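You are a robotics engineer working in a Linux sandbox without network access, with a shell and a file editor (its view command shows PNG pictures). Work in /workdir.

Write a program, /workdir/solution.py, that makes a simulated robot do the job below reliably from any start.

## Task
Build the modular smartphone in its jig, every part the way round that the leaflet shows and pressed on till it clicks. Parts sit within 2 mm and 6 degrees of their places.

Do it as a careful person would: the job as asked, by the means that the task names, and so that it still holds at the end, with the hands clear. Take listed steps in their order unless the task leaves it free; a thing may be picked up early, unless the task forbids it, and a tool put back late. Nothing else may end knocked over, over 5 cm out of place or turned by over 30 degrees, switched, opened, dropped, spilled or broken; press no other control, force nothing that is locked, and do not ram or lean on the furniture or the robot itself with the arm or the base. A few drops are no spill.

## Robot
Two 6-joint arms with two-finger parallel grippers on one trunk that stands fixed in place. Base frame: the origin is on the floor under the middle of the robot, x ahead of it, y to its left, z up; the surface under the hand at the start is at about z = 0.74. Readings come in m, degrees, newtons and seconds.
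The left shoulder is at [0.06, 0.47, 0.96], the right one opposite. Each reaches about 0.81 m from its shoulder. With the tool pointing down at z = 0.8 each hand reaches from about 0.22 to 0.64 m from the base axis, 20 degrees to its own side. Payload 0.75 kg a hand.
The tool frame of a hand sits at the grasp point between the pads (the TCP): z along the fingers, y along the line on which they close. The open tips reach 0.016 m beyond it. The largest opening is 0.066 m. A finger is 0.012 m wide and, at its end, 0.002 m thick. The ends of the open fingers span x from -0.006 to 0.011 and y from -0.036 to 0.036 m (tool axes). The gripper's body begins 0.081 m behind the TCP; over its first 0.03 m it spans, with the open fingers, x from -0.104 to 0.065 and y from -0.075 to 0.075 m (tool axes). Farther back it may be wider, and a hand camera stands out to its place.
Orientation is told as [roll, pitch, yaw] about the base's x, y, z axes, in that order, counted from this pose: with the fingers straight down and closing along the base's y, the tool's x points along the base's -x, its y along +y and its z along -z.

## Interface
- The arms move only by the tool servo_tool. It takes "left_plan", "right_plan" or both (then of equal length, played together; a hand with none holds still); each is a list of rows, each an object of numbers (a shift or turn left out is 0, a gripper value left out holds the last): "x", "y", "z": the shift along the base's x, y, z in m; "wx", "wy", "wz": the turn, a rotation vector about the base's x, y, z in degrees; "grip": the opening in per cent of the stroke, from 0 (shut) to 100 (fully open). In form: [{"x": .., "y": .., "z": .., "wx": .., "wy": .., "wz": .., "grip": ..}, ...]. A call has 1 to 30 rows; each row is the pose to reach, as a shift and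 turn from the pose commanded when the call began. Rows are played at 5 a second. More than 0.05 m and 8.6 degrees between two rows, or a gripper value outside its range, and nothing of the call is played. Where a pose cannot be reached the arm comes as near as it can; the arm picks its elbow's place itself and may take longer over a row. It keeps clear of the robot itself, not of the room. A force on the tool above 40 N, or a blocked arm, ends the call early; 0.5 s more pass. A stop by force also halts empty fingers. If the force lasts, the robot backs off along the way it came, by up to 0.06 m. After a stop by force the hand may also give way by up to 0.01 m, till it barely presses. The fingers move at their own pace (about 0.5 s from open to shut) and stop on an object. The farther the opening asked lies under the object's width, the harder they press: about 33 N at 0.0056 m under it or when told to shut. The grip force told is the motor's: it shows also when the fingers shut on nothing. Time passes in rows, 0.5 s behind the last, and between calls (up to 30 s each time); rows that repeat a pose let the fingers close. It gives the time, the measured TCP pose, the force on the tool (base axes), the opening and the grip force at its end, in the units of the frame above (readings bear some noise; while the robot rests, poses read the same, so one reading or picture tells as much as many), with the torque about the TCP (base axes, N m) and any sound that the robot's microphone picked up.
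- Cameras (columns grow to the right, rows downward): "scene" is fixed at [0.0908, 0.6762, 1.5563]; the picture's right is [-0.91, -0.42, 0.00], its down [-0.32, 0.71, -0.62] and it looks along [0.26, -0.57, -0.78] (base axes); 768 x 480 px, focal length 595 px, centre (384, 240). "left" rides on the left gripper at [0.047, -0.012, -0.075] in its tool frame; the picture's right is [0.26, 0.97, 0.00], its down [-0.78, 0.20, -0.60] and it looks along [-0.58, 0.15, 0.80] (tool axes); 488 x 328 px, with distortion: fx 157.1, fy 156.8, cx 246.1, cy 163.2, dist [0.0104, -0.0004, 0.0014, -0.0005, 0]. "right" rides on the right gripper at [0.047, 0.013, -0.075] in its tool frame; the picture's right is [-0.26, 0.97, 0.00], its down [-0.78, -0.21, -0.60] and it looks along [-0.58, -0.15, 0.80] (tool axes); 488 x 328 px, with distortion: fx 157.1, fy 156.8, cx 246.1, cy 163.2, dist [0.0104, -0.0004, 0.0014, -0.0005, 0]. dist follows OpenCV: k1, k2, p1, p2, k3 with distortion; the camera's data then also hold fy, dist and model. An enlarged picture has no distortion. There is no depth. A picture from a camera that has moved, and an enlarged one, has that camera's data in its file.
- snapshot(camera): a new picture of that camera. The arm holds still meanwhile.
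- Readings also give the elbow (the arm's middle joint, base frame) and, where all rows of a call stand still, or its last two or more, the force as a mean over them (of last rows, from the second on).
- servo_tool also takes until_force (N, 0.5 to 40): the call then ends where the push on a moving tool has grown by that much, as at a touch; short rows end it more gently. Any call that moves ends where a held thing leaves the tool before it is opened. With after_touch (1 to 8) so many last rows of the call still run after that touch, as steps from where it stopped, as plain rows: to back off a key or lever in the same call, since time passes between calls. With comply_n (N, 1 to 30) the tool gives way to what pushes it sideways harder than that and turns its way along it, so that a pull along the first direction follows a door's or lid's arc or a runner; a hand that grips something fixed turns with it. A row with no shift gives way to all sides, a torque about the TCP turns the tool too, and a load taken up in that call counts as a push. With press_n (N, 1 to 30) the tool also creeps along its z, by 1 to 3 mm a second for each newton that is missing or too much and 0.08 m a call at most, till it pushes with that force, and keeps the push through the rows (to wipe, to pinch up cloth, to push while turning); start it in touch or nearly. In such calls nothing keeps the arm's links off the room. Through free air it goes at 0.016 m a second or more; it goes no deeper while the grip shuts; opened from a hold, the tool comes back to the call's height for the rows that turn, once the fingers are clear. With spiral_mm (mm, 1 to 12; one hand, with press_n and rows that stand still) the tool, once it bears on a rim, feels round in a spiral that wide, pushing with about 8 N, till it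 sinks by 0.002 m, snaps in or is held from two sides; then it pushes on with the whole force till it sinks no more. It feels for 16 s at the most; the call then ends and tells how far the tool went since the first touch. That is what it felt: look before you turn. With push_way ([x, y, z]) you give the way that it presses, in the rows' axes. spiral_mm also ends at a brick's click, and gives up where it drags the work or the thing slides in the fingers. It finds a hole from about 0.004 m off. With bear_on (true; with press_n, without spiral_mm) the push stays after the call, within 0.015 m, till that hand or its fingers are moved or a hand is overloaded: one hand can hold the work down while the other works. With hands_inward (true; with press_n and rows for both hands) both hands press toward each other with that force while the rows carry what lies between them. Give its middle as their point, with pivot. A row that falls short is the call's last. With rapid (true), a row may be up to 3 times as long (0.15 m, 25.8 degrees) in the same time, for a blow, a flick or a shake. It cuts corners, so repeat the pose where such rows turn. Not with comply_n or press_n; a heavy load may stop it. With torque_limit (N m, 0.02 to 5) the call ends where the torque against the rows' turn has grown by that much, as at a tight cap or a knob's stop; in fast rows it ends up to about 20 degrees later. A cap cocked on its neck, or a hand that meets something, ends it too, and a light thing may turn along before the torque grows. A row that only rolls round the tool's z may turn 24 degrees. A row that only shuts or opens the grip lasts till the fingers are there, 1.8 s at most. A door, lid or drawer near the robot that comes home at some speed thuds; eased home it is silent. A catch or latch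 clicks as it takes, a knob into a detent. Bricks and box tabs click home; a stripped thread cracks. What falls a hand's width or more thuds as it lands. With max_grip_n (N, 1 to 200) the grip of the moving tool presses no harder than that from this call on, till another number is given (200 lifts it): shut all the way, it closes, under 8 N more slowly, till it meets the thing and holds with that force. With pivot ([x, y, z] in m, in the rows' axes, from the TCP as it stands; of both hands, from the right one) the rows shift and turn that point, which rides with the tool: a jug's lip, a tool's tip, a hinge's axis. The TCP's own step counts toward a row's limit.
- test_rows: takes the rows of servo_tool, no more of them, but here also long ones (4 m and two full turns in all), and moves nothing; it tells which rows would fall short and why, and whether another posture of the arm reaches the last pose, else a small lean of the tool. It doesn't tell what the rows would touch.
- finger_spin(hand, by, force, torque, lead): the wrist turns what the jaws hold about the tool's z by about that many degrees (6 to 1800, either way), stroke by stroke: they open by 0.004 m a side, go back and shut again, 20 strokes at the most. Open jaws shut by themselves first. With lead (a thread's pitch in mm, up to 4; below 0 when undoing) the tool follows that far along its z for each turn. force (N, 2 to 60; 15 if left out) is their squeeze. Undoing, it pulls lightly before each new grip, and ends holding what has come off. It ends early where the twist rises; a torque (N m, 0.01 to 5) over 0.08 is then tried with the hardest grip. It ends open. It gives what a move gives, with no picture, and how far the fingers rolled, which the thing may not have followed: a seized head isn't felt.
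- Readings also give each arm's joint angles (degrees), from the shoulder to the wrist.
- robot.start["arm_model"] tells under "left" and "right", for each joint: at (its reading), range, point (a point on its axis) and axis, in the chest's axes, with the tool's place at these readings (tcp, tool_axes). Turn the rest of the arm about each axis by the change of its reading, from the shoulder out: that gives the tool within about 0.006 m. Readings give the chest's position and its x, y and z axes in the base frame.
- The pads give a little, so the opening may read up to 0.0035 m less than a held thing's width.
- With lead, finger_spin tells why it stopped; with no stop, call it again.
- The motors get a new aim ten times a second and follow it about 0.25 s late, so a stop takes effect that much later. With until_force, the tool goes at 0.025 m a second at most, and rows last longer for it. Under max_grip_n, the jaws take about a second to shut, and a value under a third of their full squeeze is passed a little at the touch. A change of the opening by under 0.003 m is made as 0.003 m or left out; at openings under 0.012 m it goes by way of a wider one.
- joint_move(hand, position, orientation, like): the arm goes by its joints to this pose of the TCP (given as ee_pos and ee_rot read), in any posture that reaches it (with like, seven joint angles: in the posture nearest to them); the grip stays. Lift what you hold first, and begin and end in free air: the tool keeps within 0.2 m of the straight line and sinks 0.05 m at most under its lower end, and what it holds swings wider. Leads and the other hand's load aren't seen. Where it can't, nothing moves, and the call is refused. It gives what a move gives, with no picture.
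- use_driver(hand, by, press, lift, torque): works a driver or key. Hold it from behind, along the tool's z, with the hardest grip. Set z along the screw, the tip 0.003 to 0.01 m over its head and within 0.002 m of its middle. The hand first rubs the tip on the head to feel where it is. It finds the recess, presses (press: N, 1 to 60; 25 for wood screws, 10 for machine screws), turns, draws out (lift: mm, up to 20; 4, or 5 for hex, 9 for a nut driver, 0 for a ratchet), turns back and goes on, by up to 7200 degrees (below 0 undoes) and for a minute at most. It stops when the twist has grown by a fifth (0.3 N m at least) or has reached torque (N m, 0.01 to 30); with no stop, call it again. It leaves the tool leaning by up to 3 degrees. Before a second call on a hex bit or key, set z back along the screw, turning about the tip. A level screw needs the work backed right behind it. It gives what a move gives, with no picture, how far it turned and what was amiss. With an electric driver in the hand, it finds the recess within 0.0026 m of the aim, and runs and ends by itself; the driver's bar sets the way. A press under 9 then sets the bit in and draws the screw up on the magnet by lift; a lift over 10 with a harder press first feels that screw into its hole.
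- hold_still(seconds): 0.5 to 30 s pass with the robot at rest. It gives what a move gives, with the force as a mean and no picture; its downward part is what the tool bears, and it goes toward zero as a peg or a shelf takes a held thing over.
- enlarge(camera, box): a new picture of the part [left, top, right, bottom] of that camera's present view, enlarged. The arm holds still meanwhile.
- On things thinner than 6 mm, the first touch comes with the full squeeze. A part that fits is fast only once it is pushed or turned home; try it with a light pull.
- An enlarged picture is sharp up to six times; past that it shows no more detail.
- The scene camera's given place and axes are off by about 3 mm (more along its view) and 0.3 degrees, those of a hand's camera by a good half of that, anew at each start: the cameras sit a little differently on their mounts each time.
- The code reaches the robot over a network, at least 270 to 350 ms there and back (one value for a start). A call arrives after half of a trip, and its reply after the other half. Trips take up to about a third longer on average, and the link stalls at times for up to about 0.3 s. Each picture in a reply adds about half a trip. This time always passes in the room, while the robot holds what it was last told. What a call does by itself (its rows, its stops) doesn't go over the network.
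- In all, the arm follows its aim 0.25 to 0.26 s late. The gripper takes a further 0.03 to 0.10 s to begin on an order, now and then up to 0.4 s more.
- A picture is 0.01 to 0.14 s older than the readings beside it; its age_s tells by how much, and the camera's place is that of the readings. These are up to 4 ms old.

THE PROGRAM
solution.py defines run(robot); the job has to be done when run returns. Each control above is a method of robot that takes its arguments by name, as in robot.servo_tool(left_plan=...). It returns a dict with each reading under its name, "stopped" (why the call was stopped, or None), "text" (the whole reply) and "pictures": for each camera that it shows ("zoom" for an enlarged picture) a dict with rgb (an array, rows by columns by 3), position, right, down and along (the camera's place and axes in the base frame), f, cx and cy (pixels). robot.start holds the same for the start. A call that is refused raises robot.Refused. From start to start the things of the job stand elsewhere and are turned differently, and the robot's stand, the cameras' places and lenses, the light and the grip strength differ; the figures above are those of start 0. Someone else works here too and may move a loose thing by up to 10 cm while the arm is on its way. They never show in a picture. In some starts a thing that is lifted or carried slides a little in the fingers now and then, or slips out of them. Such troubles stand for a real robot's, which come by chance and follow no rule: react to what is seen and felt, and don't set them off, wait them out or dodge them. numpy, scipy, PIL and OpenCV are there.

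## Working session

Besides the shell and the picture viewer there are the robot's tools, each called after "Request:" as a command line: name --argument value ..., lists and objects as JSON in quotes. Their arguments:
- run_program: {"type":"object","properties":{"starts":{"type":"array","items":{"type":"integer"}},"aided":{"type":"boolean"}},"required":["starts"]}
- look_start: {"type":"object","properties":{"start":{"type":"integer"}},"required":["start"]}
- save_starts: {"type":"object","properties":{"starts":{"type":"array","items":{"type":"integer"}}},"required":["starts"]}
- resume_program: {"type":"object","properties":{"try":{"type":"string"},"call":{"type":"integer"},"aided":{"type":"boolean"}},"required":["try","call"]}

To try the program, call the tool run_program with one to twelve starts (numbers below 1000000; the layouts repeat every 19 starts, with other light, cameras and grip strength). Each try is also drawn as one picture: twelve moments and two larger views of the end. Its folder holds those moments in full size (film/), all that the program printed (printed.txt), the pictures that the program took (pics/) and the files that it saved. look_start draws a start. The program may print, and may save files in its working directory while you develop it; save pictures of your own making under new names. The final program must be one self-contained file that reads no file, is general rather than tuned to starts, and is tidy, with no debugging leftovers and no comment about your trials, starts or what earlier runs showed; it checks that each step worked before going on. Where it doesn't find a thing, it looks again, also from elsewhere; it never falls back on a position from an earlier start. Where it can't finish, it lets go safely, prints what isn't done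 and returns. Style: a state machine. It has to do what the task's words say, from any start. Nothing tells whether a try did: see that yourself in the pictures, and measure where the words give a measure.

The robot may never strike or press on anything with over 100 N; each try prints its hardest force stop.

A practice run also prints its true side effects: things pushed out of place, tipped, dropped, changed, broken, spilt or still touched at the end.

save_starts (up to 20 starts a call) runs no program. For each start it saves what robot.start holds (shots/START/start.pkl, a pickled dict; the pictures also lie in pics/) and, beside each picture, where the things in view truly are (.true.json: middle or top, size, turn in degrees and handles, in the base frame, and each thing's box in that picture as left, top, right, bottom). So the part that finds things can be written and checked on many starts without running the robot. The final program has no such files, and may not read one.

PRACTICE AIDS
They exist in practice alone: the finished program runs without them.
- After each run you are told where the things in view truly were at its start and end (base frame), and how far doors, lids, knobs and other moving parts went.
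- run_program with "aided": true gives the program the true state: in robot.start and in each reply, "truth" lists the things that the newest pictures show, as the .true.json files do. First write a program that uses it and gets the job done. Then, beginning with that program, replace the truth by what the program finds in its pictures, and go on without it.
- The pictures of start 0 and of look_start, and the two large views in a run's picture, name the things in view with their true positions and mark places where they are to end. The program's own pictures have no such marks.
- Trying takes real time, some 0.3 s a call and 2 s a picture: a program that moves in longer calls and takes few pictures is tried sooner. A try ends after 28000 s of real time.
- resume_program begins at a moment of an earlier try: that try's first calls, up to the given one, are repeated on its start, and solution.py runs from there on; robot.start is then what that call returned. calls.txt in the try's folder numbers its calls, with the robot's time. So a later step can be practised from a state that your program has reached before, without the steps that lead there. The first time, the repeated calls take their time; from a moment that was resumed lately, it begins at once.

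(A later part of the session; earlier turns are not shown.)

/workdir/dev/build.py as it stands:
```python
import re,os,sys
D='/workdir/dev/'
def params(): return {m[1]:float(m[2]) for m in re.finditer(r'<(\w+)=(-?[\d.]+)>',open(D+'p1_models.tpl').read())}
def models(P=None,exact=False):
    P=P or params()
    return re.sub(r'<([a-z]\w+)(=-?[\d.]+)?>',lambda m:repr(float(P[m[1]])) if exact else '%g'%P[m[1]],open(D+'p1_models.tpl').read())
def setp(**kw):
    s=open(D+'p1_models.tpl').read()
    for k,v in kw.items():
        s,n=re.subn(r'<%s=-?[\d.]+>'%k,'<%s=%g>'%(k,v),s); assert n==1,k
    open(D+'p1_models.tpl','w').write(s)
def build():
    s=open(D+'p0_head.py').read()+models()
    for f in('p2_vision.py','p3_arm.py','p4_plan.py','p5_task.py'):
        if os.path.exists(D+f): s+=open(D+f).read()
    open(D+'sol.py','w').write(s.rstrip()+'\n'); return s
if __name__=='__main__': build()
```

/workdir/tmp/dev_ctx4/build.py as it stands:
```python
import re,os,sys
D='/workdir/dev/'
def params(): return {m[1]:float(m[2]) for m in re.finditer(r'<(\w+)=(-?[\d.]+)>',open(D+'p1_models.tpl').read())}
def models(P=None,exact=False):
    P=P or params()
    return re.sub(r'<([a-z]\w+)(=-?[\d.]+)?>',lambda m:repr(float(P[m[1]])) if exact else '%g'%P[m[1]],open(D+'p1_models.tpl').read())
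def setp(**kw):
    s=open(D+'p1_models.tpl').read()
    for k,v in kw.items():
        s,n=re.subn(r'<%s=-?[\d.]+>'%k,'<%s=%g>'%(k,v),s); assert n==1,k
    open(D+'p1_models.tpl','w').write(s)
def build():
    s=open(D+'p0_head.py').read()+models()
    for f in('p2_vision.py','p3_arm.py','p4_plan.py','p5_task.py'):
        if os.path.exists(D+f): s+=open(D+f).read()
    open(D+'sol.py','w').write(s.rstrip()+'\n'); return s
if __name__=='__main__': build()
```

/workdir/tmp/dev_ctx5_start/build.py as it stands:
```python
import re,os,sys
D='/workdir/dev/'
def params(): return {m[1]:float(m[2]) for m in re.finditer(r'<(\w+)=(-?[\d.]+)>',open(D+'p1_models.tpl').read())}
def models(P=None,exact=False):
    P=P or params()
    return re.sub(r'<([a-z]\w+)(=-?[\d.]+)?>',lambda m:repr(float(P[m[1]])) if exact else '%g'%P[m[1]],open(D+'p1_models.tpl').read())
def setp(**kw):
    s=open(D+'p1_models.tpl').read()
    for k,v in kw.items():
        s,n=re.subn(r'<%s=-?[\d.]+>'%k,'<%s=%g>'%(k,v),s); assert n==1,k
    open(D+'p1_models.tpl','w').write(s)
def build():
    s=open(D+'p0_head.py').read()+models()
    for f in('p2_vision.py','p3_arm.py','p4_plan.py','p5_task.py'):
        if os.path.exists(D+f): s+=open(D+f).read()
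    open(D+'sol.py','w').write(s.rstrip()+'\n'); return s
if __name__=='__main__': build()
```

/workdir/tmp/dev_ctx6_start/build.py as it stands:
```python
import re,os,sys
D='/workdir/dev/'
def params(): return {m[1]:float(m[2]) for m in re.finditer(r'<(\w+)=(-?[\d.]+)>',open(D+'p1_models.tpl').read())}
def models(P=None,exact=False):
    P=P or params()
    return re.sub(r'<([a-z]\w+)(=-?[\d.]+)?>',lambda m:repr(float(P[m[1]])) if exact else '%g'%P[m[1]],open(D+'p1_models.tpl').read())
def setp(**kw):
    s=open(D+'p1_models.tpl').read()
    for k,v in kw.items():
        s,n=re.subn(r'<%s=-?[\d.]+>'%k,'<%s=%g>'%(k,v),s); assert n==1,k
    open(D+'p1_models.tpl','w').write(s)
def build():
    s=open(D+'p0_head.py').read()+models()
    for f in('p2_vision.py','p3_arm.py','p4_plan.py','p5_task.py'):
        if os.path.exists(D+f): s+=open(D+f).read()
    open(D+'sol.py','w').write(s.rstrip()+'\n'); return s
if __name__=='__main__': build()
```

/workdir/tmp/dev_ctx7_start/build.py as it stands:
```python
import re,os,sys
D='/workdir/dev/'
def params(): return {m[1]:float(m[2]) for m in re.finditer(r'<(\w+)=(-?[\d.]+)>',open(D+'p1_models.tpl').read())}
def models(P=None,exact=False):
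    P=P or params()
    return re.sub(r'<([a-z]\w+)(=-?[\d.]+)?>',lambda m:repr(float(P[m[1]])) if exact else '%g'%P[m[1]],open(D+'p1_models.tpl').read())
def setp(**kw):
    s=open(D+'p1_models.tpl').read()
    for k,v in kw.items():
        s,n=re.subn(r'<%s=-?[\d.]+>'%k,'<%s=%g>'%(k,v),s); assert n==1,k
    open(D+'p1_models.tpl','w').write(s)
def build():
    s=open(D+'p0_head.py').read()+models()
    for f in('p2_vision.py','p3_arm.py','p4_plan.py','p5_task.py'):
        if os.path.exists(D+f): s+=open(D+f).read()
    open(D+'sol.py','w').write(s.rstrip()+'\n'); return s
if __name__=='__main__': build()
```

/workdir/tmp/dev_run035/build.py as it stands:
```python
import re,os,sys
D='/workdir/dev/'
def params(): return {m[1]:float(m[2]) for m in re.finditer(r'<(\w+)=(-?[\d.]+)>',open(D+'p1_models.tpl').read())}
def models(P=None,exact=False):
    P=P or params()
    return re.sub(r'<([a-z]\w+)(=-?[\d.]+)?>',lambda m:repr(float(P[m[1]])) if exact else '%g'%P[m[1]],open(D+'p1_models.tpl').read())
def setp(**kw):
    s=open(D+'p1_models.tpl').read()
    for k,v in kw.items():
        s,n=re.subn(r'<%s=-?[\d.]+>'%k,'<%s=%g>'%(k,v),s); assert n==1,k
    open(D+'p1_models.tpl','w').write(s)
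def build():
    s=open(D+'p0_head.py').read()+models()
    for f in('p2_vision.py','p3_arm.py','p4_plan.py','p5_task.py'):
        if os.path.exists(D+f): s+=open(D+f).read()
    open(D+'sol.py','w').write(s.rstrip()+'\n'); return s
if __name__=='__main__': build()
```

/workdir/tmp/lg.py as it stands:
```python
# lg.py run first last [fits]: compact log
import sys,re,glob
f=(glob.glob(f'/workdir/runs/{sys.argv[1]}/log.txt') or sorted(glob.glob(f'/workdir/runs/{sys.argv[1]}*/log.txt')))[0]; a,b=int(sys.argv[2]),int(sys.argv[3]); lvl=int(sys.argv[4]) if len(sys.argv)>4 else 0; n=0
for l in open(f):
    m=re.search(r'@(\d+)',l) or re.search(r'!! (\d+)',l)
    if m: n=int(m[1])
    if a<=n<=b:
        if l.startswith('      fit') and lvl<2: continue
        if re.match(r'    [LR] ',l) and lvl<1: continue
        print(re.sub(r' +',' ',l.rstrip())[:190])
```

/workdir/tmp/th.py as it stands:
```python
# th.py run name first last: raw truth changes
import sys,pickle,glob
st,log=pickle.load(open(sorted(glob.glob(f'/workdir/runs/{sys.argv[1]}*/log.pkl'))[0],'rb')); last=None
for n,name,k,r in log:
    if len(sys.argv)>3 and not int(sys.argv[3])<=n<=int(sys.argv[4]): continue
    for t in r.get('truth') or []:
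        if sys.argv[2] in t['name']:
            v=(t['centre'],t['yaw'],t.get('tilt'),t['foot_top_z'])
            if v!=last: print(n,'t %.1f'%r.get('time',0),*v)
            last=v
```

```bash
cd /workdir; python dev/build.py; cp -r dev tmp/dev_run041; cat > solution.py <<'E'
import sys; sys.path[:0]=['/workdir/dev','/workdir/tmp']
from drop import run
E
```

```text
(no output)
```

Request:
run_program --starts '[38,39,51,36,28,26,34,35]' --aided true

```text
start 38: the program ran to its end; ended at 2129 s after 961 calls; force stops 0; side effects: none; picture: runs/041_start38/film.png
truly, at the start (base frame, m): slim black battery middle [0.421, -0.032, 0.751], turned -166.0 degrees; green logic board middle [0.512, 0.367, 0.754], turned -81.0 degrees; blue socket board middle [0.38, 0.341, 0.755], turned -81.0 degrees; large silver camera middle [0.364, -0.055, 0.755], turned -92.0 degrees; gold camera middle [0.438, 0.416, 0.755], turned -81.0 degrees; small red camera middle [0.362, -0.115, 0.755], turned -92.0 degrees; grey earpiece middle [0.443, 0.356, 0.754], turned -81.0 degrees; black speaker box middle [0.441, -0.172, 0.755], turned -92.0 degrees; white card reader middle [0.429, 0.475, 0.754], turned -81.0 degrees; purple headphone module middle [0.366, -0.175, 0.755], turned -92.0 degrees; copper vibration module middle [0.508, 0.427, 0.754], turned -81.0 degrees; chip shield middle [0.498, 0.486, 0.754], turned -81.0 degrees; amber flex strip middle [0.299, -0.113, 0.755], turned -92.0 degrees; orange back shell middle [0.344, 0.163, 0.751], turned -102.0 degrees; black lens bezel middle [0.364, 0.439, 0.754], turned -81.0 degrees; module board middle [0.377, -0.115, 0.746], turned -92.0 degrees
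truly, at the end (base frame, m): slim black battery middle [0.473, 0.14, 0.761], turned -90.0 degrees; green logic board middle [0.463, 0.185, 0.76], turned -89.0 degrees; blue socket board middle [0.473, 0.077, 0.761], turned -91.0 degrees; large silver camera middle [0.495, 0.202, 0.762], turned 90.0 degrees; small red camera middle [0.45, 0.206, 0.761], turned -91.0 degrees; black speaker box middle [0.456, 0.098, 0.761], turned -90.0 degrees; white card reader middle [0.494, 0.098, 0.76], turned -90.0 degrees; purple headphone module middle [0.497, 0.077, 0.761], turned -91.0 degrees; amber flex strip middle [0.477, 0.13, 0.764], turned -90.0 degrees; orange back shell middle [0.473, 0.14, 0.769], turned -90.0 degrees; black lens bezel middle [0.495, 0.192, 0.771], turned -90.0 degrees; module board middle [0.377, -0.115, 0.746], turned -92.0 degrees; smartphone frame middle [0.473, 0.14, 0.757], turned -90.0 degrees
battery: dropped on purpose
battery: stopped in row 5 (left hand): the held thing left the tool; the commanded pose is now the measured one
battery: clicked into its seat
logic board: dropped on purpose
logic board: clicked into its seat
silver camera: dropped on purpose
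silver camera: clicked into its seat
gold camera: dropped on purpose
gold camera: clicked into its seat
earpiece: dropped on purpose
earpiece: clicked into its seat
red camera: dropped on purpose
red camera: clicked into its seat
chip shield: clicked into its seat
vibration module: dropped on purpose
vibration module: clicked into its seat
headphone module: dropped on purpose
headphone module: clicked into its seat
socket board: dropped on purpose
socket board: clicked into its seat
card reader: dropped on purpose
card reader: clicked into its seat
speaker: stopped in row 17 (right hand): the held thing left the tool; the commanded pose is now the measured one
speaker: clicked into its seat
flex strip: clicked into its seat
back shell: clicked into its seat
lens bezel: clicked into its seat
The phone is built.

start 39: the program ran to its end; ended at 1987 s after 911 calls; force stops 0; side effects: none; picture: runs/041_start39/film.png
truly, at the start (base frame, m): slim black battery middle [0.397, -0.167, 0.743], turned 169.0 degrees; green logic board middle [0.534, 0.481, 0.754], turned -71.0 degrees; blue socket board middle [0.408, 0.433, 0.755], turned -71.0 degrees; large silver camera middle [0.357, 0.071, 0.755], turned -88.0 degrees; gold camera middle [0.454, 0.517, 0.755], turned -71.0 degrees; small red camera middle [0.359, 0.011, 0.755], turned -88.0 degrees; grey earpiece middle [0.468, 0.458, 0.754], turned -71.0 degrees; black speaker box middle [0.44, -0.042, 0.755], turned -88.0 degrees; white card reader middle [0.434, 0.574, 0.754], turned -71.0 degrees; purple headphone module middle [0.366, -0.049, 0.755], turned -88.0 degrees; copper vibration module middle [0.52, 0.539, 0.754], turned -71.0 degrees; chip shield middle [0.501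, 0.596, 0.754], turned -71.0 degrees; amber flex strip middle [0.296, 0.009, 0.755], turned -88.0 degrees; orange back shell middle [0.322, 0.262, 0.751], turned -83.0 degrees; black lens bezel middle [0.376, 0.528, 0.754], turned -71.0 degrees; smartphone frame middle [0.473, 0.24, 0.757], turned -90.0 degrees
truly, at the end (base frame, m): slim black battery middle [0.473, 0.24, 0.761], turned -90.0 degrees; green logic board middle [0.463, 0.285, 0.76], turned -90.0 degrees; blue socket board middle [0.473, 0.177, 0.761], turned -90.0 degrees; large silver camera middle [0.495, 0.302, 0.762], turned -90.0 degrees; gold camera middle [0.495, 0.282, 0.761], turned -90.0 degrees; small red camera middle [0.45, 0.306, 0.761], turned -90.0 degrees; grey earpiece middle [0.472, 0.306, 0.761], turned -90.0 degrees; black speaker box middle [0.456, 0.198, 0.761], turned -89.0 degrees; white card reader middle [0.493, 0.198, 0.76], turned -90.0 degrees; purple headphone module middle [0.497, 0.177, 0.761], turned -90.0 degrees; chip shield middle [0.456, 0.285, 0.763], turned -91.0 degrees; amber flex strip middle [0.477, 0.23, 0.764], turned 90.0 degrees; orange back shell middle [0.473, 0.24, 0.769], turned -90.0 degrees; black lens bezel middle [0.495, 0.292, 0.771], turned -90.0 degrees; module board middle [0.374, 0.011, 0.746], turned -88.0 degrees; smartphone frame middle [0.473, 0.24, 0.757], turned -90.0 degrees
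battery: dropped on purpose
battery: clicked into its seat
logic board: dropped on purpose
logic board: clicked into its seat
silver camera: clicked into its seat
gold camera: clicked into its seat
earpiece: dropped on purpose
earpiece: clicked into its seat
red camera: dropped on purpose
red camera: clicked into its seat
chip shield: clicked into its seat
vibration module: dropped on purpose
vibration module: clicked into its seat
headphone module: dropped on purpose
headphone module: clicked into its seat
socket board: clicked into its seat
card reader: clicked into its seat
speaker: dropped on purpose
speaker: clicked into its seat
flex strip: dropped on purpose
flex strip: clicked into its seat
back shell: dropped on purpose
back shell: clicked into its seat
lens bezel: clicked into its seat
The phone is built.

start 51: the program ran to its end; ended at 802 s after 248 calls; force stops 0; side effects: none; picture: runs/041_start51/film.png
truly, at the start (base frame, m): slim black battery middle [0.277, -0.368, 0.743], turned 93.0 degrees; green logic board middle [0.475, 0.271, 0.754], turned -83.0 degrees; blue socket board middle [0.341, 0.25, 0.755], turned -83.0 degrees; large silver camera middle [0.357, -0.127, 0.755], turned -87.0 degrees; gold camera middle [0.403, 0.323, 0.755], turned -83.0 degrees; small red camera middle [0.359, -0.187, 0.755], turned -87.0 degrees; grey earpiece middle [0.405, 0.263, 0.754], turned -83.0 degrees; black speaker box middle [0.442, -0.239, 0.755], turned -87.0 degrees; white card reader middle [0.396, 0.382, 0.754], turned -83.0 degrees; purple headphone module middle [0.367, -0.247, 0.755], turned -87.0 degrees; copper vibration module middle [0.473, 0.331, 0.754], turned -83.0 degrees; chip shield middle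 [0.466, 0.391, 0.754], turned -83.0 degrees; amber flex strip middle [0.296, -0.19, 0.755], turned -87.0 degrees; orange back shell middle [0.267, 0.033, 0.751], turned -103.0 degrees; black lens bezel middle [0.33, 0.349, 0.754], turned -83.0 degrees; smartphone frame middle [0.423, 0.04, 0.757], turned -90.0 degrees
truly, at the end (base frame, m): slim black battery middle [0.269, -0.025, 0.754], turned -25.0 degrees; green logic board middle [0.475, 0.271, 0.754], turned -83.0 degrees; blue socket board middle [0.341, 0.25, 0.755], turned -83.0 degrees; large silver camera middle [0.357, -0.127, 0.755], turned -87.0 degrees; gold camera middle [0.403, 0.323, 0.755], turned -83.0 degrees; small red camera middle [0.359, -0.187, 0.755], turned -87.0 degrees; grey earpiece middle [0.405, 0.263, 0.754], turned -83.0 degrees; black speaker box middle [0.442, -0.239, 0.755], turned -87.0 degrees; white card reader middle [0.396, 0.382, 0.754], turned -83.0 degrees; purple headphone module middle [0.367, -0.247, 0.755], turned -87.0 degrees; copper vibration module middle [0.473, 0.331, 0.754], turned -83.0 degrees; chip shield middle [0.466, 0.391, 0.754], turned -83.0 degrees; amber flex strip middle [0.296, -0.19, 0.755], turned -87.0 degrees; orange back shell middle [0.267, 0.052, 0.751], turned -105.0 degrees; black lens bezel middle [0.33, 0.349, 0.754], turned -83.0 degrees; smartphone frame middle [0.423, 0.04, 0.757], turned -90.0 degrees
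battery: dropped on purpose
battery: stopped in row 19 (right hand): the held thing left the tool; the commanded pose is now the measured one
battery: stopped in row 6 (left hand): the held thing left the tool; the commanded pose is now the measured one
battery: the hand doesn't come to its place
battery: the hand doesn't come to its place
battery: the hand doesn't come to its place
battery: the hand doesn't come to its place
battery: the hand doesn't come to its place
battery: the hand doesn't come to its place
battery: the hand doesn't come to its place
battery: the hand doesn't come to its place
battery: the hand doesn't come to its place
Not done: battery, logic board, silver camera, gold camera, earpiece, red camera, chip shield, vibration module, headphone module, socket board, card reader, speaker, flex strip, back shell, lens bezel

start 36: the program ran to its end; ended at 2347 s after 1064 calls; force stops 0; side effects: none; picture: runs/041_start36/film.png
truly, at the start (base frame, m): slim black battery middle [0.468, -0.167, 0.755], turned 68.0 degrees; green logic board middle [0.486, 0.293, 0.754], turned -79.0 degrees; blue socket board middle [0.355, 0.263, 0.755], turned -79.0 degrees; large silver camera middle [0.37, -0.125, 0.755], turned -93.0 degrees; gold camera middle [0.411, 0.34, 0.755], turned -79.0 degrees; small red camera middle [0.367, -0.185, 0.755], turned -93.0 degrees; grey earpiece middle [0.418, 0.28, 0.754], turned -79.0 degrees; black speaker box middle [0.444, -0.244, 0.755], turned -93.0 degrees; white card reader middle [0.4, 0.399, 0.754], turned -79.0 degrees; purple headphone module middle [0.369, -0.245, 0.755], turned -93.0 degrees; copper vibration module middle [0.48, 0.353, 0.754], turned -79.0 degrees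; chip shield middle [0.468, 0.412, 0.754], turned -79.0 degrees; amber flex strip middle [0.304, -0.182, 0.755], turned -93.0 degrees; orange back shell middle [0.266, 0.056, 0.751], turned 106.0 degrees; black lens bezel middle [0.336, 0.361, 0.754], turned -79.0 degrees; module board middle [0.382, -0.186, 0.746], turned -93.0 degrees
truly, at the end (base frame, m): slim black battery middle [0.423, 0.09, 0.761], turned -90.0 degrees; green logic board middle [0.413, 0.135, 0.76], turned -90.0 degrees; blue socket board middle [0.423, 0.027, 0.761], turned -90.0 degrees; large silver camera middle [0.445, 0.152, 0.762], turned -91.0 degrees; gold camera middle [0.445, 0.132, 0.761], turned -90.0 degrees; small red camera middle [0.4, 0.156, 0.761], turned -90.0 degrees; black speaker box middle [0.406, 0.048, 0.761], turned -90.0 degrees; white card reader middle [0.444, 0.048, 0.76], turned -90.0 degrees; purple headphone module middle [0.447, 0.027, 0.761], turned -89.0 degrees; amber flex strip middle [0.427, 0.08, 0.764], turned -90.0 degrees; orange back shell middle [0.423, 0.09, 0.769], turned -90.0 degrees; black lens bezel middle [0.445, 0.142, 0.771], turned -91.0 degrees; smartphone frame middle [0.423, 0.09, 0.757], turned -90.0 degrees; module board middle [0.382, -0.187, 0.746], turned -93.0 degrees; module board middle [0.411, 0.34, 0.746], turned -79.0 degrees
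battery: clicked into its seat
logic board: dropped on purpose
logic board: clicked into its seat
silver camera: dropped on purpose
silver camera: the arm falls short
silver camera: clicked into its seat
gold camera: dropped on purpose
gold camera: clicked into its seat
earpiece: dropped on purpose
earpiece: clicked into its seat
red camera: dropped on purpose
red camera: clicked into its seat
chip shield: clicked into its seat
vibration module: dropped on purpose
vibration module: clicked into its seat
headphone module: dropped on purpose
headphone module: clicked into its seat
socket board: dropped on purpose
socket board: the hand doesn't come to its place
socket board: the hand doesn't come to its place
socket board: clicked into its seat
card reader: dropped on purpose
card reader: clicked into its seat
speaker: clicked into its seat
flex strip: dropped on purpose
flex strip: clicked into its seat
back shell: dropped on purpose
back shell: clicked into its seat
lens bezel: dropped on purpose
lens bezel: clicked into its seat
The phone is built.

start 28: the program ran to its end; ended at 2524 s after 1120 calls; force stops 0; side effects: none; picture: runs/041_start28/film.png
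truly, at the start (base frame, m): slim black battery middle [0.497, 0.001, 0.748], turned 34.0 degrees; green logic board middle [0.487, 0.407, 0.754], turned -58.0 degrees; blue socket board middle [0.375, 0.331, 0.755], turned -58.0 degrees; large silver camera middle [0.368, -0.013, 0.755], turned -102.0 degrees; gold camera middle [0.4, 0.423, 0.755], turned -58.0 degrees; small red camera middle [0.356, -0.072, 0.755], turned -102.0 degrees; grey earpiece middle [0.427, 0.369, 0.754], turned -58.0 degrees; black speaker box middle [0.423, -0.142, 0.755], turned -102.0 degrees; white card reader middle [0.368, 0.474, 0.754], turned -58.0 degrees; purple headphone module middle [0.349, -0.131, 0.755], turned -102.0 degrees; copper vibration module middle [0.459, 0.46, 0.754], turned -58.0 degrees; chip shield middle [0.427, 0.511, 0.754], turned -58.0 degrees; amber flex strip middle [0.294, -0.059, 0.755], turned -102.0 degrees; orange back shell middle [0.307, 0.144, 0.751], turned -102.0 degrees; black lens bezel middle [0.322, 0.415, 0.754], turned -58.0 degrees; module board middle [0.37, -0.075, 0.746], turned -102.0 degrees
truly, at the end (base frame, m): slim black battery middle [0.423, 0.14, 0.761], turned -90.0 degrees; green logic board middle [0.413, 0.185, 0.76], turned -90.0 degrees; blue socket board middle [0.423, 0.077, 0.761], turned -90.0 degrees; large silver camera middle [0.445, 0.202, 0.762], turned -91.0 degrees; gold camera middle [0.445, 0.182, 0.761], turned 90.0 degrees; small red camera middle [0.4, 0.206, 0.761], turned -91.0 degrees; grey earpiece middle [0.422, 0.206, 0.761], turned -89.0 degrees; black speaker box middle [0.406, 0.098, 0.761], turned -91.0 degrees; white card reader middle [0.444, 0.098, 0.76], turned -90.0 degrees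; purple headphone module middle [0.447, 0.077, 0.761], turned -90.0 degrees; chip shield middle [0.406, 0.185, 0.763], turned -90.0 degrees; amber flex strip middle [0.427, 0.13, 0.764], turned -90.0 degrees; orange back shell middle [0.423, 0.14, 0.769], turned -90.0 degrees; black lens bezel middle [0.445, 0.192, 0.771], turned -90.0 degrees; module board middle [0.371, -0.075, 0.746], turned -102.0 degrees; smartphone frame middle [0.423, 0.14, 0.757], turned -90.0 degrees
battery: dropped on purpose
battery: clicked into its seat
logic board: clicked into its seat
silver camera: clicked into its seat
gold camera: dropped on purpose
gold camera: clicked into its seat
earpiece: dropped on purpose
earpiece: clicked into its seat
red camera: dropped on purpose
red camera: the hand doesn't come to its place
red camera: clicked into its seat
chip shield: dropped on purpose
chip shield: clicked into its seat
vibration module: dropped on purpose
vibration module: clicked into its seat
headphone module: clicked into its seat
socket board: dropped on purpose
socket board: clicked into its seat
card reader: clicked into its seat
speaker: dropped on purpose
speaker: clicked into its seat
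flex strip: dropped on purpose
flex strip: clicked into its seat
back shell: dropped on purpose
back shell: clicked into its seat
lens bezel: clicked into its seat
The phone is built.

start 26: the program ran to its end; ended at 3212 s after 1275 calls; force stops 0; side effects: none; picture: runs/041_start26/film.png
truly, at the start (base frame, m): slim black battery middle [0.541, -0.216, 0.753], turned 72.0 degrees; green logic board middle [0.445, 0.206, 0.754], turned -87.0 degrees; blue socket board middle [0.311, 0.195, 0.755], turned -87.0 degrees; large silver camera middle [0.447, -0.141, 0.755], turned -113.0 degrees; gold camera middle [0.377, 0.263, 0.755], turned -87.0 degrees; small red camera middle [0.424, -0.197, 0.755], turned -113.0 degrees; grey earpiece middle [0.375, 0.203, 0.754], turned -87.0 degrees; black speaker box middle [0.477, -0.278, 0.755], turned -113.0 degrees; white card reader middle [0.374, 0.323, 0.754], turned -87.0 degrees; purple headphone module middle [0.406, -0.254, 0.755], turned -113.0 degrees; copper vibration module middle [0.447, 0.267, 0.754], turned -87.0 degrees; chip shield middle [0.444, 0.327, 0.754], turned -87.0 degrees; amber flex strip middle [0.366, -0.173, 0.755], turned -113.0 degrees; orange back shell middle [0.36, 0.062, 0.751], turned -94.0 degrees; black lens bezel middle [0.306, 0.294, 0.754], turned -87.0 degrees; module board middle [0.438, -0.203, 0.746], turned -113.0 degrees
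truly, at the end (base frame, m): slim black battery middle [0.473, 0.04, 0.761], turned -90.0 degrees; green logic board middle [0.463, 0.085, 0.76], turned -90.0 degrees; blue socket board middle [0.473, -0.023, 0.761], turned -90.0 degrees; large silver camera middle [0.495, 0.102, 0.762], turned -90.0 degrees; gold camera middle [0.495, 0.082, 0.761], turned -90.0 degrees; small red camera middle [0.45, 0.106, 0.761], turned -91.0 degrees; grey earpiece middle [0.472, 0.106, 0.761], turned -91.0 degrees; black speaker box middle [0.456, -0.002, 0.761], turned -90.0 degrees; white card reader middle [0.494, -0.002, 0.76], turned -90.0 degrees; purple headphone module middle [0.497, -0.023, 0.761], turned -90.0 degrees; copper vibration module middle [0.449, -0.023, 0.76], turned 179.0 degrees; chip shield middle [0.456, 0.085, 0.763], turned -90.0 degrees; amber flex strip middle [0.359, -0.151, 0.748], turned -120.0 degrees; orange back shell middle [0.36, 0.062, 0.751], turned -94.0 degrees; black lens bezel middle [0.306, 0.294, 0.754], turned -87.0 degrees; module board middle [0.438, -0.203, 0.746], turned -113.0 degrees
battery: dropped on purpose
battery: clicked into its seat
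logic board: dropped on purpose
logic board: clicked into its seat
silver camera: dropped on purpose
silver camera: clicked into its seat
gold camera: clicked into its seat
earpiece: dropped on purpose
earpiece: the hand doesn't come to its place
earpiece: the hand doesn't come to its place
earpiece: the hand doesn't come to its place
earpiece: clicked into its seat
red camera: dropped on purpose
red camera: clicked into its seat
chip shield: dropped on purpose
chip shield: the fingers didn't close on the part
chip shield: clicked into its seat
vibration module: dropped on purpose
vibration module: stopped in row 7 (right hand): the held thing left the tool; the commanded pose is now the measured one
vibration module: clicked into its seat
headphone module: dropped on purpose
headphone module: clicked into its seat
socket board: clicked into its seat
card reader: dropped on purpose
card reader: stopped in row 4 (right hand): the held thing left the tool; the commanded pose is now the measured one
card reader: clicked into its seat
speaker: clicked into its seat
flex strip: dropped on purpose
flex strip: out of reach
flex strip: out of reach
flex strip: out of reach
flex strip: out of reach
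flex strip: out of reach
flex strip: out of reach
flex strip: out of reach
flex strip: out of reach
flex strip: out of reach
flex strip: out of reach
flex strip: out of reach
Not done: flex strip, back shell, lens bezel

start 34: the program ran to its end; ended at 1825 s after 832 calls; force stops 0; side effects: none; picture: runs/041_start34/film.png
truly, at the start (base frame, m): slim black battery middle [0.409, -0.233, 0.745], turned 116.0 degrees; green logic board middle [0.382, 0.306, 0.754], turned -88.0 degrees; blue socket board middle [0.247, 0.296, 0.755], turned -88.0 degrees; large silver camera middle [0.332, -0.049, 0.755], turned -83.0 degrees; gold camera middle [0.314, 0.363, 0.755], turned -88.0 degrees; small red camera middle [0.339, -0.108, 0.755], turned -83.0 degrees; grey earpiece middle [0.312, 0.303, 0.754], turned -88.0 degrees; black speaker box middle [0.425, -0.154, 0.755], turned -83.0 degrees; white card reader middle [0.312, 0.423, 0.754], turned -88.0 degrees; purple headphone module middle [0.351, -0.167, 0.755], turned -83.0 degrees; copper vibration module middle [0.384, 0.366, 0.754], turned -88.0 degrees; chip shield middle [0.382, 0.426, 0.754], turned -88.0 degrees; amber flex strip middle [0.276, -0.116, 0.755], turned -83.0 degrees; orange back shell middle [0.235, 0.11, 0.751], turned -110.0 degrees; black lens bezel middle [0.243, 0.395, 0.754], turned -88.0 degrees; module board middle [0.354, -0.107, 0.746], turned -83.0 degrees
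truly, at the end (base frame, m): slim black battery middle [0.373, 0.14, 0.761], turned -90.0 degrees; green logic board middle [0.363, 0.185, 0.76], turned -90.0 degrees; blue socket board middle [0.373, 0.077, 0.761], turned -90.0 degrees; large silver camera middle [0.395, 0.202, 0.762], turned -90.0 degrees; gold camera middle [0.395, 0.182, 0.761], turned -91.0 degrees; small red camera middle [0.35, 0.206, 0.761], turned -90.0 degrees; grey earpiece middle [0.372, 0.206, 0.761], turned -89.0 degrees; black speaker box middle [0.356, 0.098, 0.761], turned -90.0 degrees; white card reader middle [0.394, 0.098, 0.76], turned -90.0 degrees; purple headphone module middle [0.397, 0.077, 0.761], turned -91.0 degrees; chip shield middle [0.356, 0.185, 0.763], turned -89.0 degrees; amber flex strip middle [0.377, 0.13, 0.764], turned -90.0 degrees; orange back shell middle [0.373, 0.14, 0.769], turned -90.0 degrees; black lens bezel middle [0.395, 0.192, 0.771], turned -90.0 degrees; smartphone frame middle [0.373, 0.14, 0.757], turned -90.0 degrees; module board middle [0.354, -0.107, 0.746], turned -83.0 degrees
battery: clicked into its seat
logic board: dropped on purpose
logic board: clicked into its seat
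silver camera: dropped on purpose
silver camera: clicked into its seat
gold camera: dropped on purpose
gold camera: clicked into its seat
earpiece: dropped on purpose
earpiece: clicked into its seat
red camera: clicked into its seat
chip shield: dropped on purpose
chip shield: clicked into its seat
vibration module: clicked into its seat
headphone module: dropped on purpose
headphone module: clicked into its seat
socket board: dropped on purpose
socket board: clicked into its seat
card reader: clicked into its seat
speaker: dropped on purpose
speaker: clicked into its seat
flex strip: dropped on purpose
flex strip: clicked into its seat
back shell: dropped on purpose
back shell: clicked into its seat
lens bezel: the arm falls short
lens bezel: clicked into its seat
The phone is built.

start 35: the program ran to its end; ended at 2459 s after 1106 calls; force stops 0; side effects: none; picture: runs/041_start35/film.png
truly, at the start (base frame, m): slim black battery middle [0.581, -0.128, 0.746], turned -115.0 degrees; green logic board middle [0.525, 0.427, 0.754], turned -77.0 degrees; blue socket board middle [0.395, 0.392, 0.755], turned -77.0 degrees; large silver camera middle [0.425, 0.038, 0.755], turned -80.0 degrees; gold camera middle [0.448, 0.47, 0.755], turned -77.0 degrees; small red camera middle [0.436, -0.021, 0.755], turned -80.0 degrees; grey earpiece middle [0.457, 0.411, 0.754], turned -77.0 degrees; black speaker box middle [0.524, -0.061, 0.755], turned -80.0 degrees; white card reader middle [0.435, 0.529, 0.754], turned -77.0 degrees; purple headphone module middle [0.451, -0.079, 0.755], turned -80.0 degrees; copper vibration module middle [0.517, 0.486, 0.754], turned -77.0 degrees; chip shield middle [0.503, 0.545, 0.754], turned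 -77.0 degrees; amber flex strip middle [0.374, -0.032, 0.755], turned -80.0 degrees; orange back shell middle [0.311, 0.228, 0.751], turned -103.0 degrees; black lens bezel middle [0.372, 0.489, 0.754], turned -77.0 degrees; smartphone frame middle [0.473, 0.24, 0.757], turned -90.0 degrees
truly, at the end (base frame, m): slim black battery middle [0.473, 0.24, 0.761], turned -90.0 degrees; blue socket board middle [0.473, 0.177, 0.761], turned -90.0 degrees; large silver camera middle [0.495, 0.302, 0.762], turned -91.0 degrees; gold camera middle [0.495, 0.282, 0.761], turned -90.0 degrees; small red camera middle [0.45, 0.306, 0.761], turned -90.0 degrees; grey earpiece middle [0.472, 0.306, 0.761], turned -91.0 degrees; black speaker box middle [0.456, 0.198, 0.761], turned -90.0 degrees; white card reader middle [0.494, 0.198, 0.76], turned -90.0 degrees; purple headphone module middle [0.497, 0.177, 0.761], turned -90.0 degrees; chip shield middle [0.456, 0.285, 0.763], turned -89.0 degrees; amber flex strip middle [0.477, 0.23, 0.764], turned -90.0 degrees; orange back shell middle [0.473, 0.24, 0.769], turned -90.0 degrees; black lens bezel middle [0.495, 0.292, 0.771], turned -90.0 degrees; module board middle [0.451, -0.018, 0.746], turned -80.0 degrees; smartphone frame middle [0.473, 0.24, 0.757], turned -90.0 degrees; small blue plug middle [0.318, -0.42, 0.744], turned 0.0 degrees
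battery: dropped on purpose
battery: clicked into its seat
logic board: dropped on purpose
logic board: clicked into its seat
silver camera: dropped on purpose
silver camera: the arm falls short
silver camera: clicked into its seat
gold camera: dropped on purpose
gold camera: clicked into its seat
earpiece: dropped on purpose
earpiece: clicked into its seat
red camera: clicked into its seat
chip shield: clicked into its seat
vibration module: dropped on purpose
vibration module: clicked into its seat
headphone module: dropped on purpose
headphone module: clicked into its seat
socket board: dropped on purpose
socket board: clicked into its seat
card reader: dropped on purpose
card reader: clicked into its seat
speaker: the fingers didn't close on the part
speaker: the fingers didn't close on the part
speaker: the fingers didn't close on the part
speaker: clicked into its seat
flex strip: dropped on purpose
flex strip: clicked into its seat
back shell: dropped on purpose
back shell: clicked into its seat
lens bezel: dropped on purpose
lens bezel: clicked into its seat
The phone is built.
```

```bash
cd /workdir; cp tmp/solution_run035.py solution.py; python tmp/lg.py 041_start51 60 248 1 | grep "route\|settle\|TROUBLE\|== plan" | cut -c1-135 | tail -n 44; python tmp/th.py 041_start51 battery 60 248 | tail -n 5; python tmp/th.py 041_start51 shell 0 248 | tail -n 4
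```

```text
== plan ['battery'] @112 t=355
 route left tilt 40 width 56.0 + 15 cost 41.4 turn [255.72 -46.54 769.54] lean 80 hand 52 from [267.8 -70.94 798.76] yaw -20 tilt 169
== plan ['battery'] @122 t=391
 route right tilt 36 width 56.0 + 15 cost 46.2 turn [286.03 34.9 769.89] lean 85 hand 55 from [266.42 -65.81 747.71] yaw -3 tilt 176
== plan ['battery'] @126 t=409
 route right tilt 33 width 56.0 + 15 cost 41.1 turn [254.69 13.29 769.54] lean 80 hand 52 from [265.61 -67.62 753.79] yaw -2 tilt 165
 R settle @131 (1) [-0.44 -1.22 0.53 0.36 0.59 0.01] Fz 0.1 open 65.9 r 449
 R settle @135 (3) [ 0.96 1.16 0.2 -0.13 0.07 0.2 ] Fz -2.1 open 65.9 r 453
 R settle @140 (1) [ 0.5 3.92 14.35 1.33 0.92 -0.21] Fz 10.0 open 54.7 r 525
 TROUBLE the hand doesn't come to its place
 R settle @143 (1) [ 3.19 2.86 14.08 1.37 0.01 -0.75] Fz 8.5 open 54.7 r 544
 TROUBLE the hand doesn't come to its place
 R settle @146 (1) [ 0.55 3.14 13.89 0.9 0.66 -0.11] Fz 12.5 open 54.7 r 543
 TROUBLE the hand doesn't come to its place
 R settle @149 (1) [ 0.84 2.65 13.49 1.18 0.08 -0.18] Fz 8.8 open 54.7 r 542
 TROUBLE the hand doesn't come to its place
 R settle @152 (1) [ 1.5 4.58 13.58 1.21 0.02 0.07] Fz 8.8 open 54.7 r 544
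 TROUBLE the hand doesn't come to its place
 R settle @156 (2) [ 3.61 5.14 12.77 1.93 1.53 -0.67] Fz 11.2 open 54.7 r 546
 TROUBLE the hand doesn't come to its place
 R settle @159 (1) [ 0.94 1. 0.72 0.38 -0.13 0.04] Fz -0.2 open 54.7 r 531
== plan ['battery'] @172 t=540
 route right tilt 40 width 56.0 + 15 cost 42.1 turn [287.41 32.7 769.54] lean 80 hand 52 from [326.12 -27.63 751.87] yaw 64 tilt 170
== plan ['battery'] @175 t=555
 route right tilt 33 width 56.0 + 15 cost 39.8 turn [293.41 12.7 769.54] lean 80 hand 52 from [326.08 -27.79 753.22] yaw 62 tilt 165
 R settle @180 (2) [-0.61 -0.82 0.92 0.54 0.3 0.13] Fz 0.5 open 63.8 r 515
 R settle @182 (1) [-0.03 -0.2 0.22 -0.01 0.45 0.16] Fz -0.1 open 63.8 r 516
 R settle @192 (5) [ 1.26 1.19 3.72 0.56 0.87 -0.27] Fz 6.5 open 54.7 r 537
== plan ['battery'] @215 t=672
 route right tilt 28 width 56.0 + 15 cost 46.0 turn [266.63 97.11 770. ] lean 90 hand 62 from [261.57 43.41 745.69] yaw 57 tilt 180
== plan ['battery'] @217 t=687
 route right tilt 32 width 56.0 + 15 cost 45.7 turn [284.63 57.11 770. ] lean 90 hand 58 from [272.09 36.04 745.74] yaw 44 tilt 180
== plan ['battery'] @221 t=704
 route left tilt 28 width 56.0 + 15 cost 46.0 turn [262.63 -24.81 770. ] lean 90 hand 62 from [280.48 48.55 745.82] yaw 46 tilt 180
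== plan ['battery'] @225 t=726
 route left tilt 35 width 56.0 + 15 cost 45.7 turn [262.63 -24.81 770. ] lean 90 hand 58 from [277.49 41.84 761.82] yaw 46 tilt 166
 L settle @228 (1) [-0.04 -0.43 -0.56 -0.03 -0.37 0.23] Fz -1.9 open 65.6 r 478
 L settle @231 (2) [-0.18 0.06 0.61 0.17 -0.35 0.25] Fz -0.3 open 65.4 r 478
 L settle @237 (2) [ 1.34 -5.16 11.13 -0.77 0.56 0.26] Fz 12.1 open 54.7 r 541
 TROUBLE the hand doesn't come to its place
 L settle @240 (1) [ 1.53 -4.81 11.29 -0.85 0.04 -0.37] Fz 8.4 open 54.7 r 538
 TROUBLE the hand doesn't come to its place
 L settle @244 (2) [ 2.26 -4.28 10.82 -1.76 1.21 0.12] Fz 14.5 open 54.7 r 538
 TROUBLE the hand doesn't come to its place
243 t 782.4 [0.284, -0.011, 0.781] -27.0 92 [0.751, 0.811]
244 t 785.0 [0.284, -0.012, 0.781] -27.0 93 [0.751, 0.811]
245 t 788.3 [0.278, -0.022, 0.779] -26.0 117 [0.751, 0.807]
246 t 790.0 [0.27, -0.038, 0.754] -24.0 180 [0.751, 0.756]
247 t 796.6 [0.269, -0.025, 0.754] -25.0 180 [0.751, 0.757]
244 t 785.0 [0.265, 0.038, 0.751] -105.0 1 [0.74, 0.763]
245 t 788.3 [0.265, 0.038, 0.751] -105.0 0 [0.74, 0.762]
246 t 790.0 [0.267, 0.04, 0.751] -105.0 0 [0.74, 0.762]
247 t 796.6 [0.267, 0.052, 0.751] -105.0 0 [0.74, 0.762]
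```

```bash
cd /workdir; ls; ls dev tmp | head -150; cmp solution.py tmp/solution_run035.py && echo same; wc dev/*.py
```

```text
dev
pics
runs
shots
solution.py
start0
tmp
dev:
__pycache__
build.py
calib.py
dbg.py
mk.sh
p0_head.py
p1_models.tpl
p2_vision.py
p3_arm.py
p4_plan.py
p5_task.py
sol.py
u.py
v.py
x.py

tmp:
__pycache__
a.png
b.png
bs.py
c.png
c1.py
c10.py
c11.py
c2.py
c3.py
c4.py
c5.py
c6.py
c7.py
c8.py
c9.py
ca.py
ca0.pkl
ca1.pkl
cb.py
cc.py
cd.py
ce.py
ck.py
cl.py
dd.py
desc.py
dev_ctx4
dev_ctx5_start
dev_ctx6_start
dev_ctx7_start
dev_ctx8_start
dev_ctx9_start
dev_run035
dev_run041
drop.py
ds.py
e1.py
e10.py
e11.py
e12.py
e2.py
e3.py
e9.py
ea.py
eb.py
ed.py
ep.py
f.py
fc.py
flip.py
fr.py
fr2.py
ft.py
ft0.pkl
ft1.pkl
fv.py
fz.py
fz1.py
fz2.py
fz3.py
fz4.py
fz4_0.pkl
fz4_1.pkl
g0.txt
g1.txt
g2.txt
g3.txt
gcost.py
gr.py
gs.py
gs_close0.pkl
gs_close1.pkl
gs_wide0.pkl
gs_wide1.pkl
gt.py
gv.py
hl.py
hs.py
hs2.py
id1.py
id10.py
id11.py
id2.py
id3.py
id4.py
id5.py
id6.py
id7.py
id8.py
id9.py
j1.py
j2.py
j3.py
k.py
ko.py
ko2.py
lay.py
layouts.pkl
le.py
leaf.py
leaflet.png
lg.py
ls.py
ls2.py
lv.py
lz.py
m0.png
m1.png
m2.png
m3.png
m4.png
mkset.py
mo.py
mon.txt
mont.py
mv.py
o0.txt
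o1.txt
p1.py
pe.py
pl.py
pl035.py
pl2.py
pl_new.txt
pl_old.txt
pv.py
r.py
rb.py
reach.py
reach2.py
rg.py
same
    17     49    798 dev/build.py
    47    181   2957 dev/calib.py
    92    345   5375 dev/dbg.py
    81    287   2242 dev/p0_head.py
   429   3129  25130 dev/p2_vision.py
   296   2075  16498 dev/p3_arm.py
   240   2125  14506 dev/p4_plan.py
   512   2873  24898 dev/p5_task.py
  1791  12192  94940 dev/sol.py
    27     88   1489 dev/u.py
    26    124   2003 dev/v.py
    50    129   2661 dev/x.py
  3608  23597 193497 total
```

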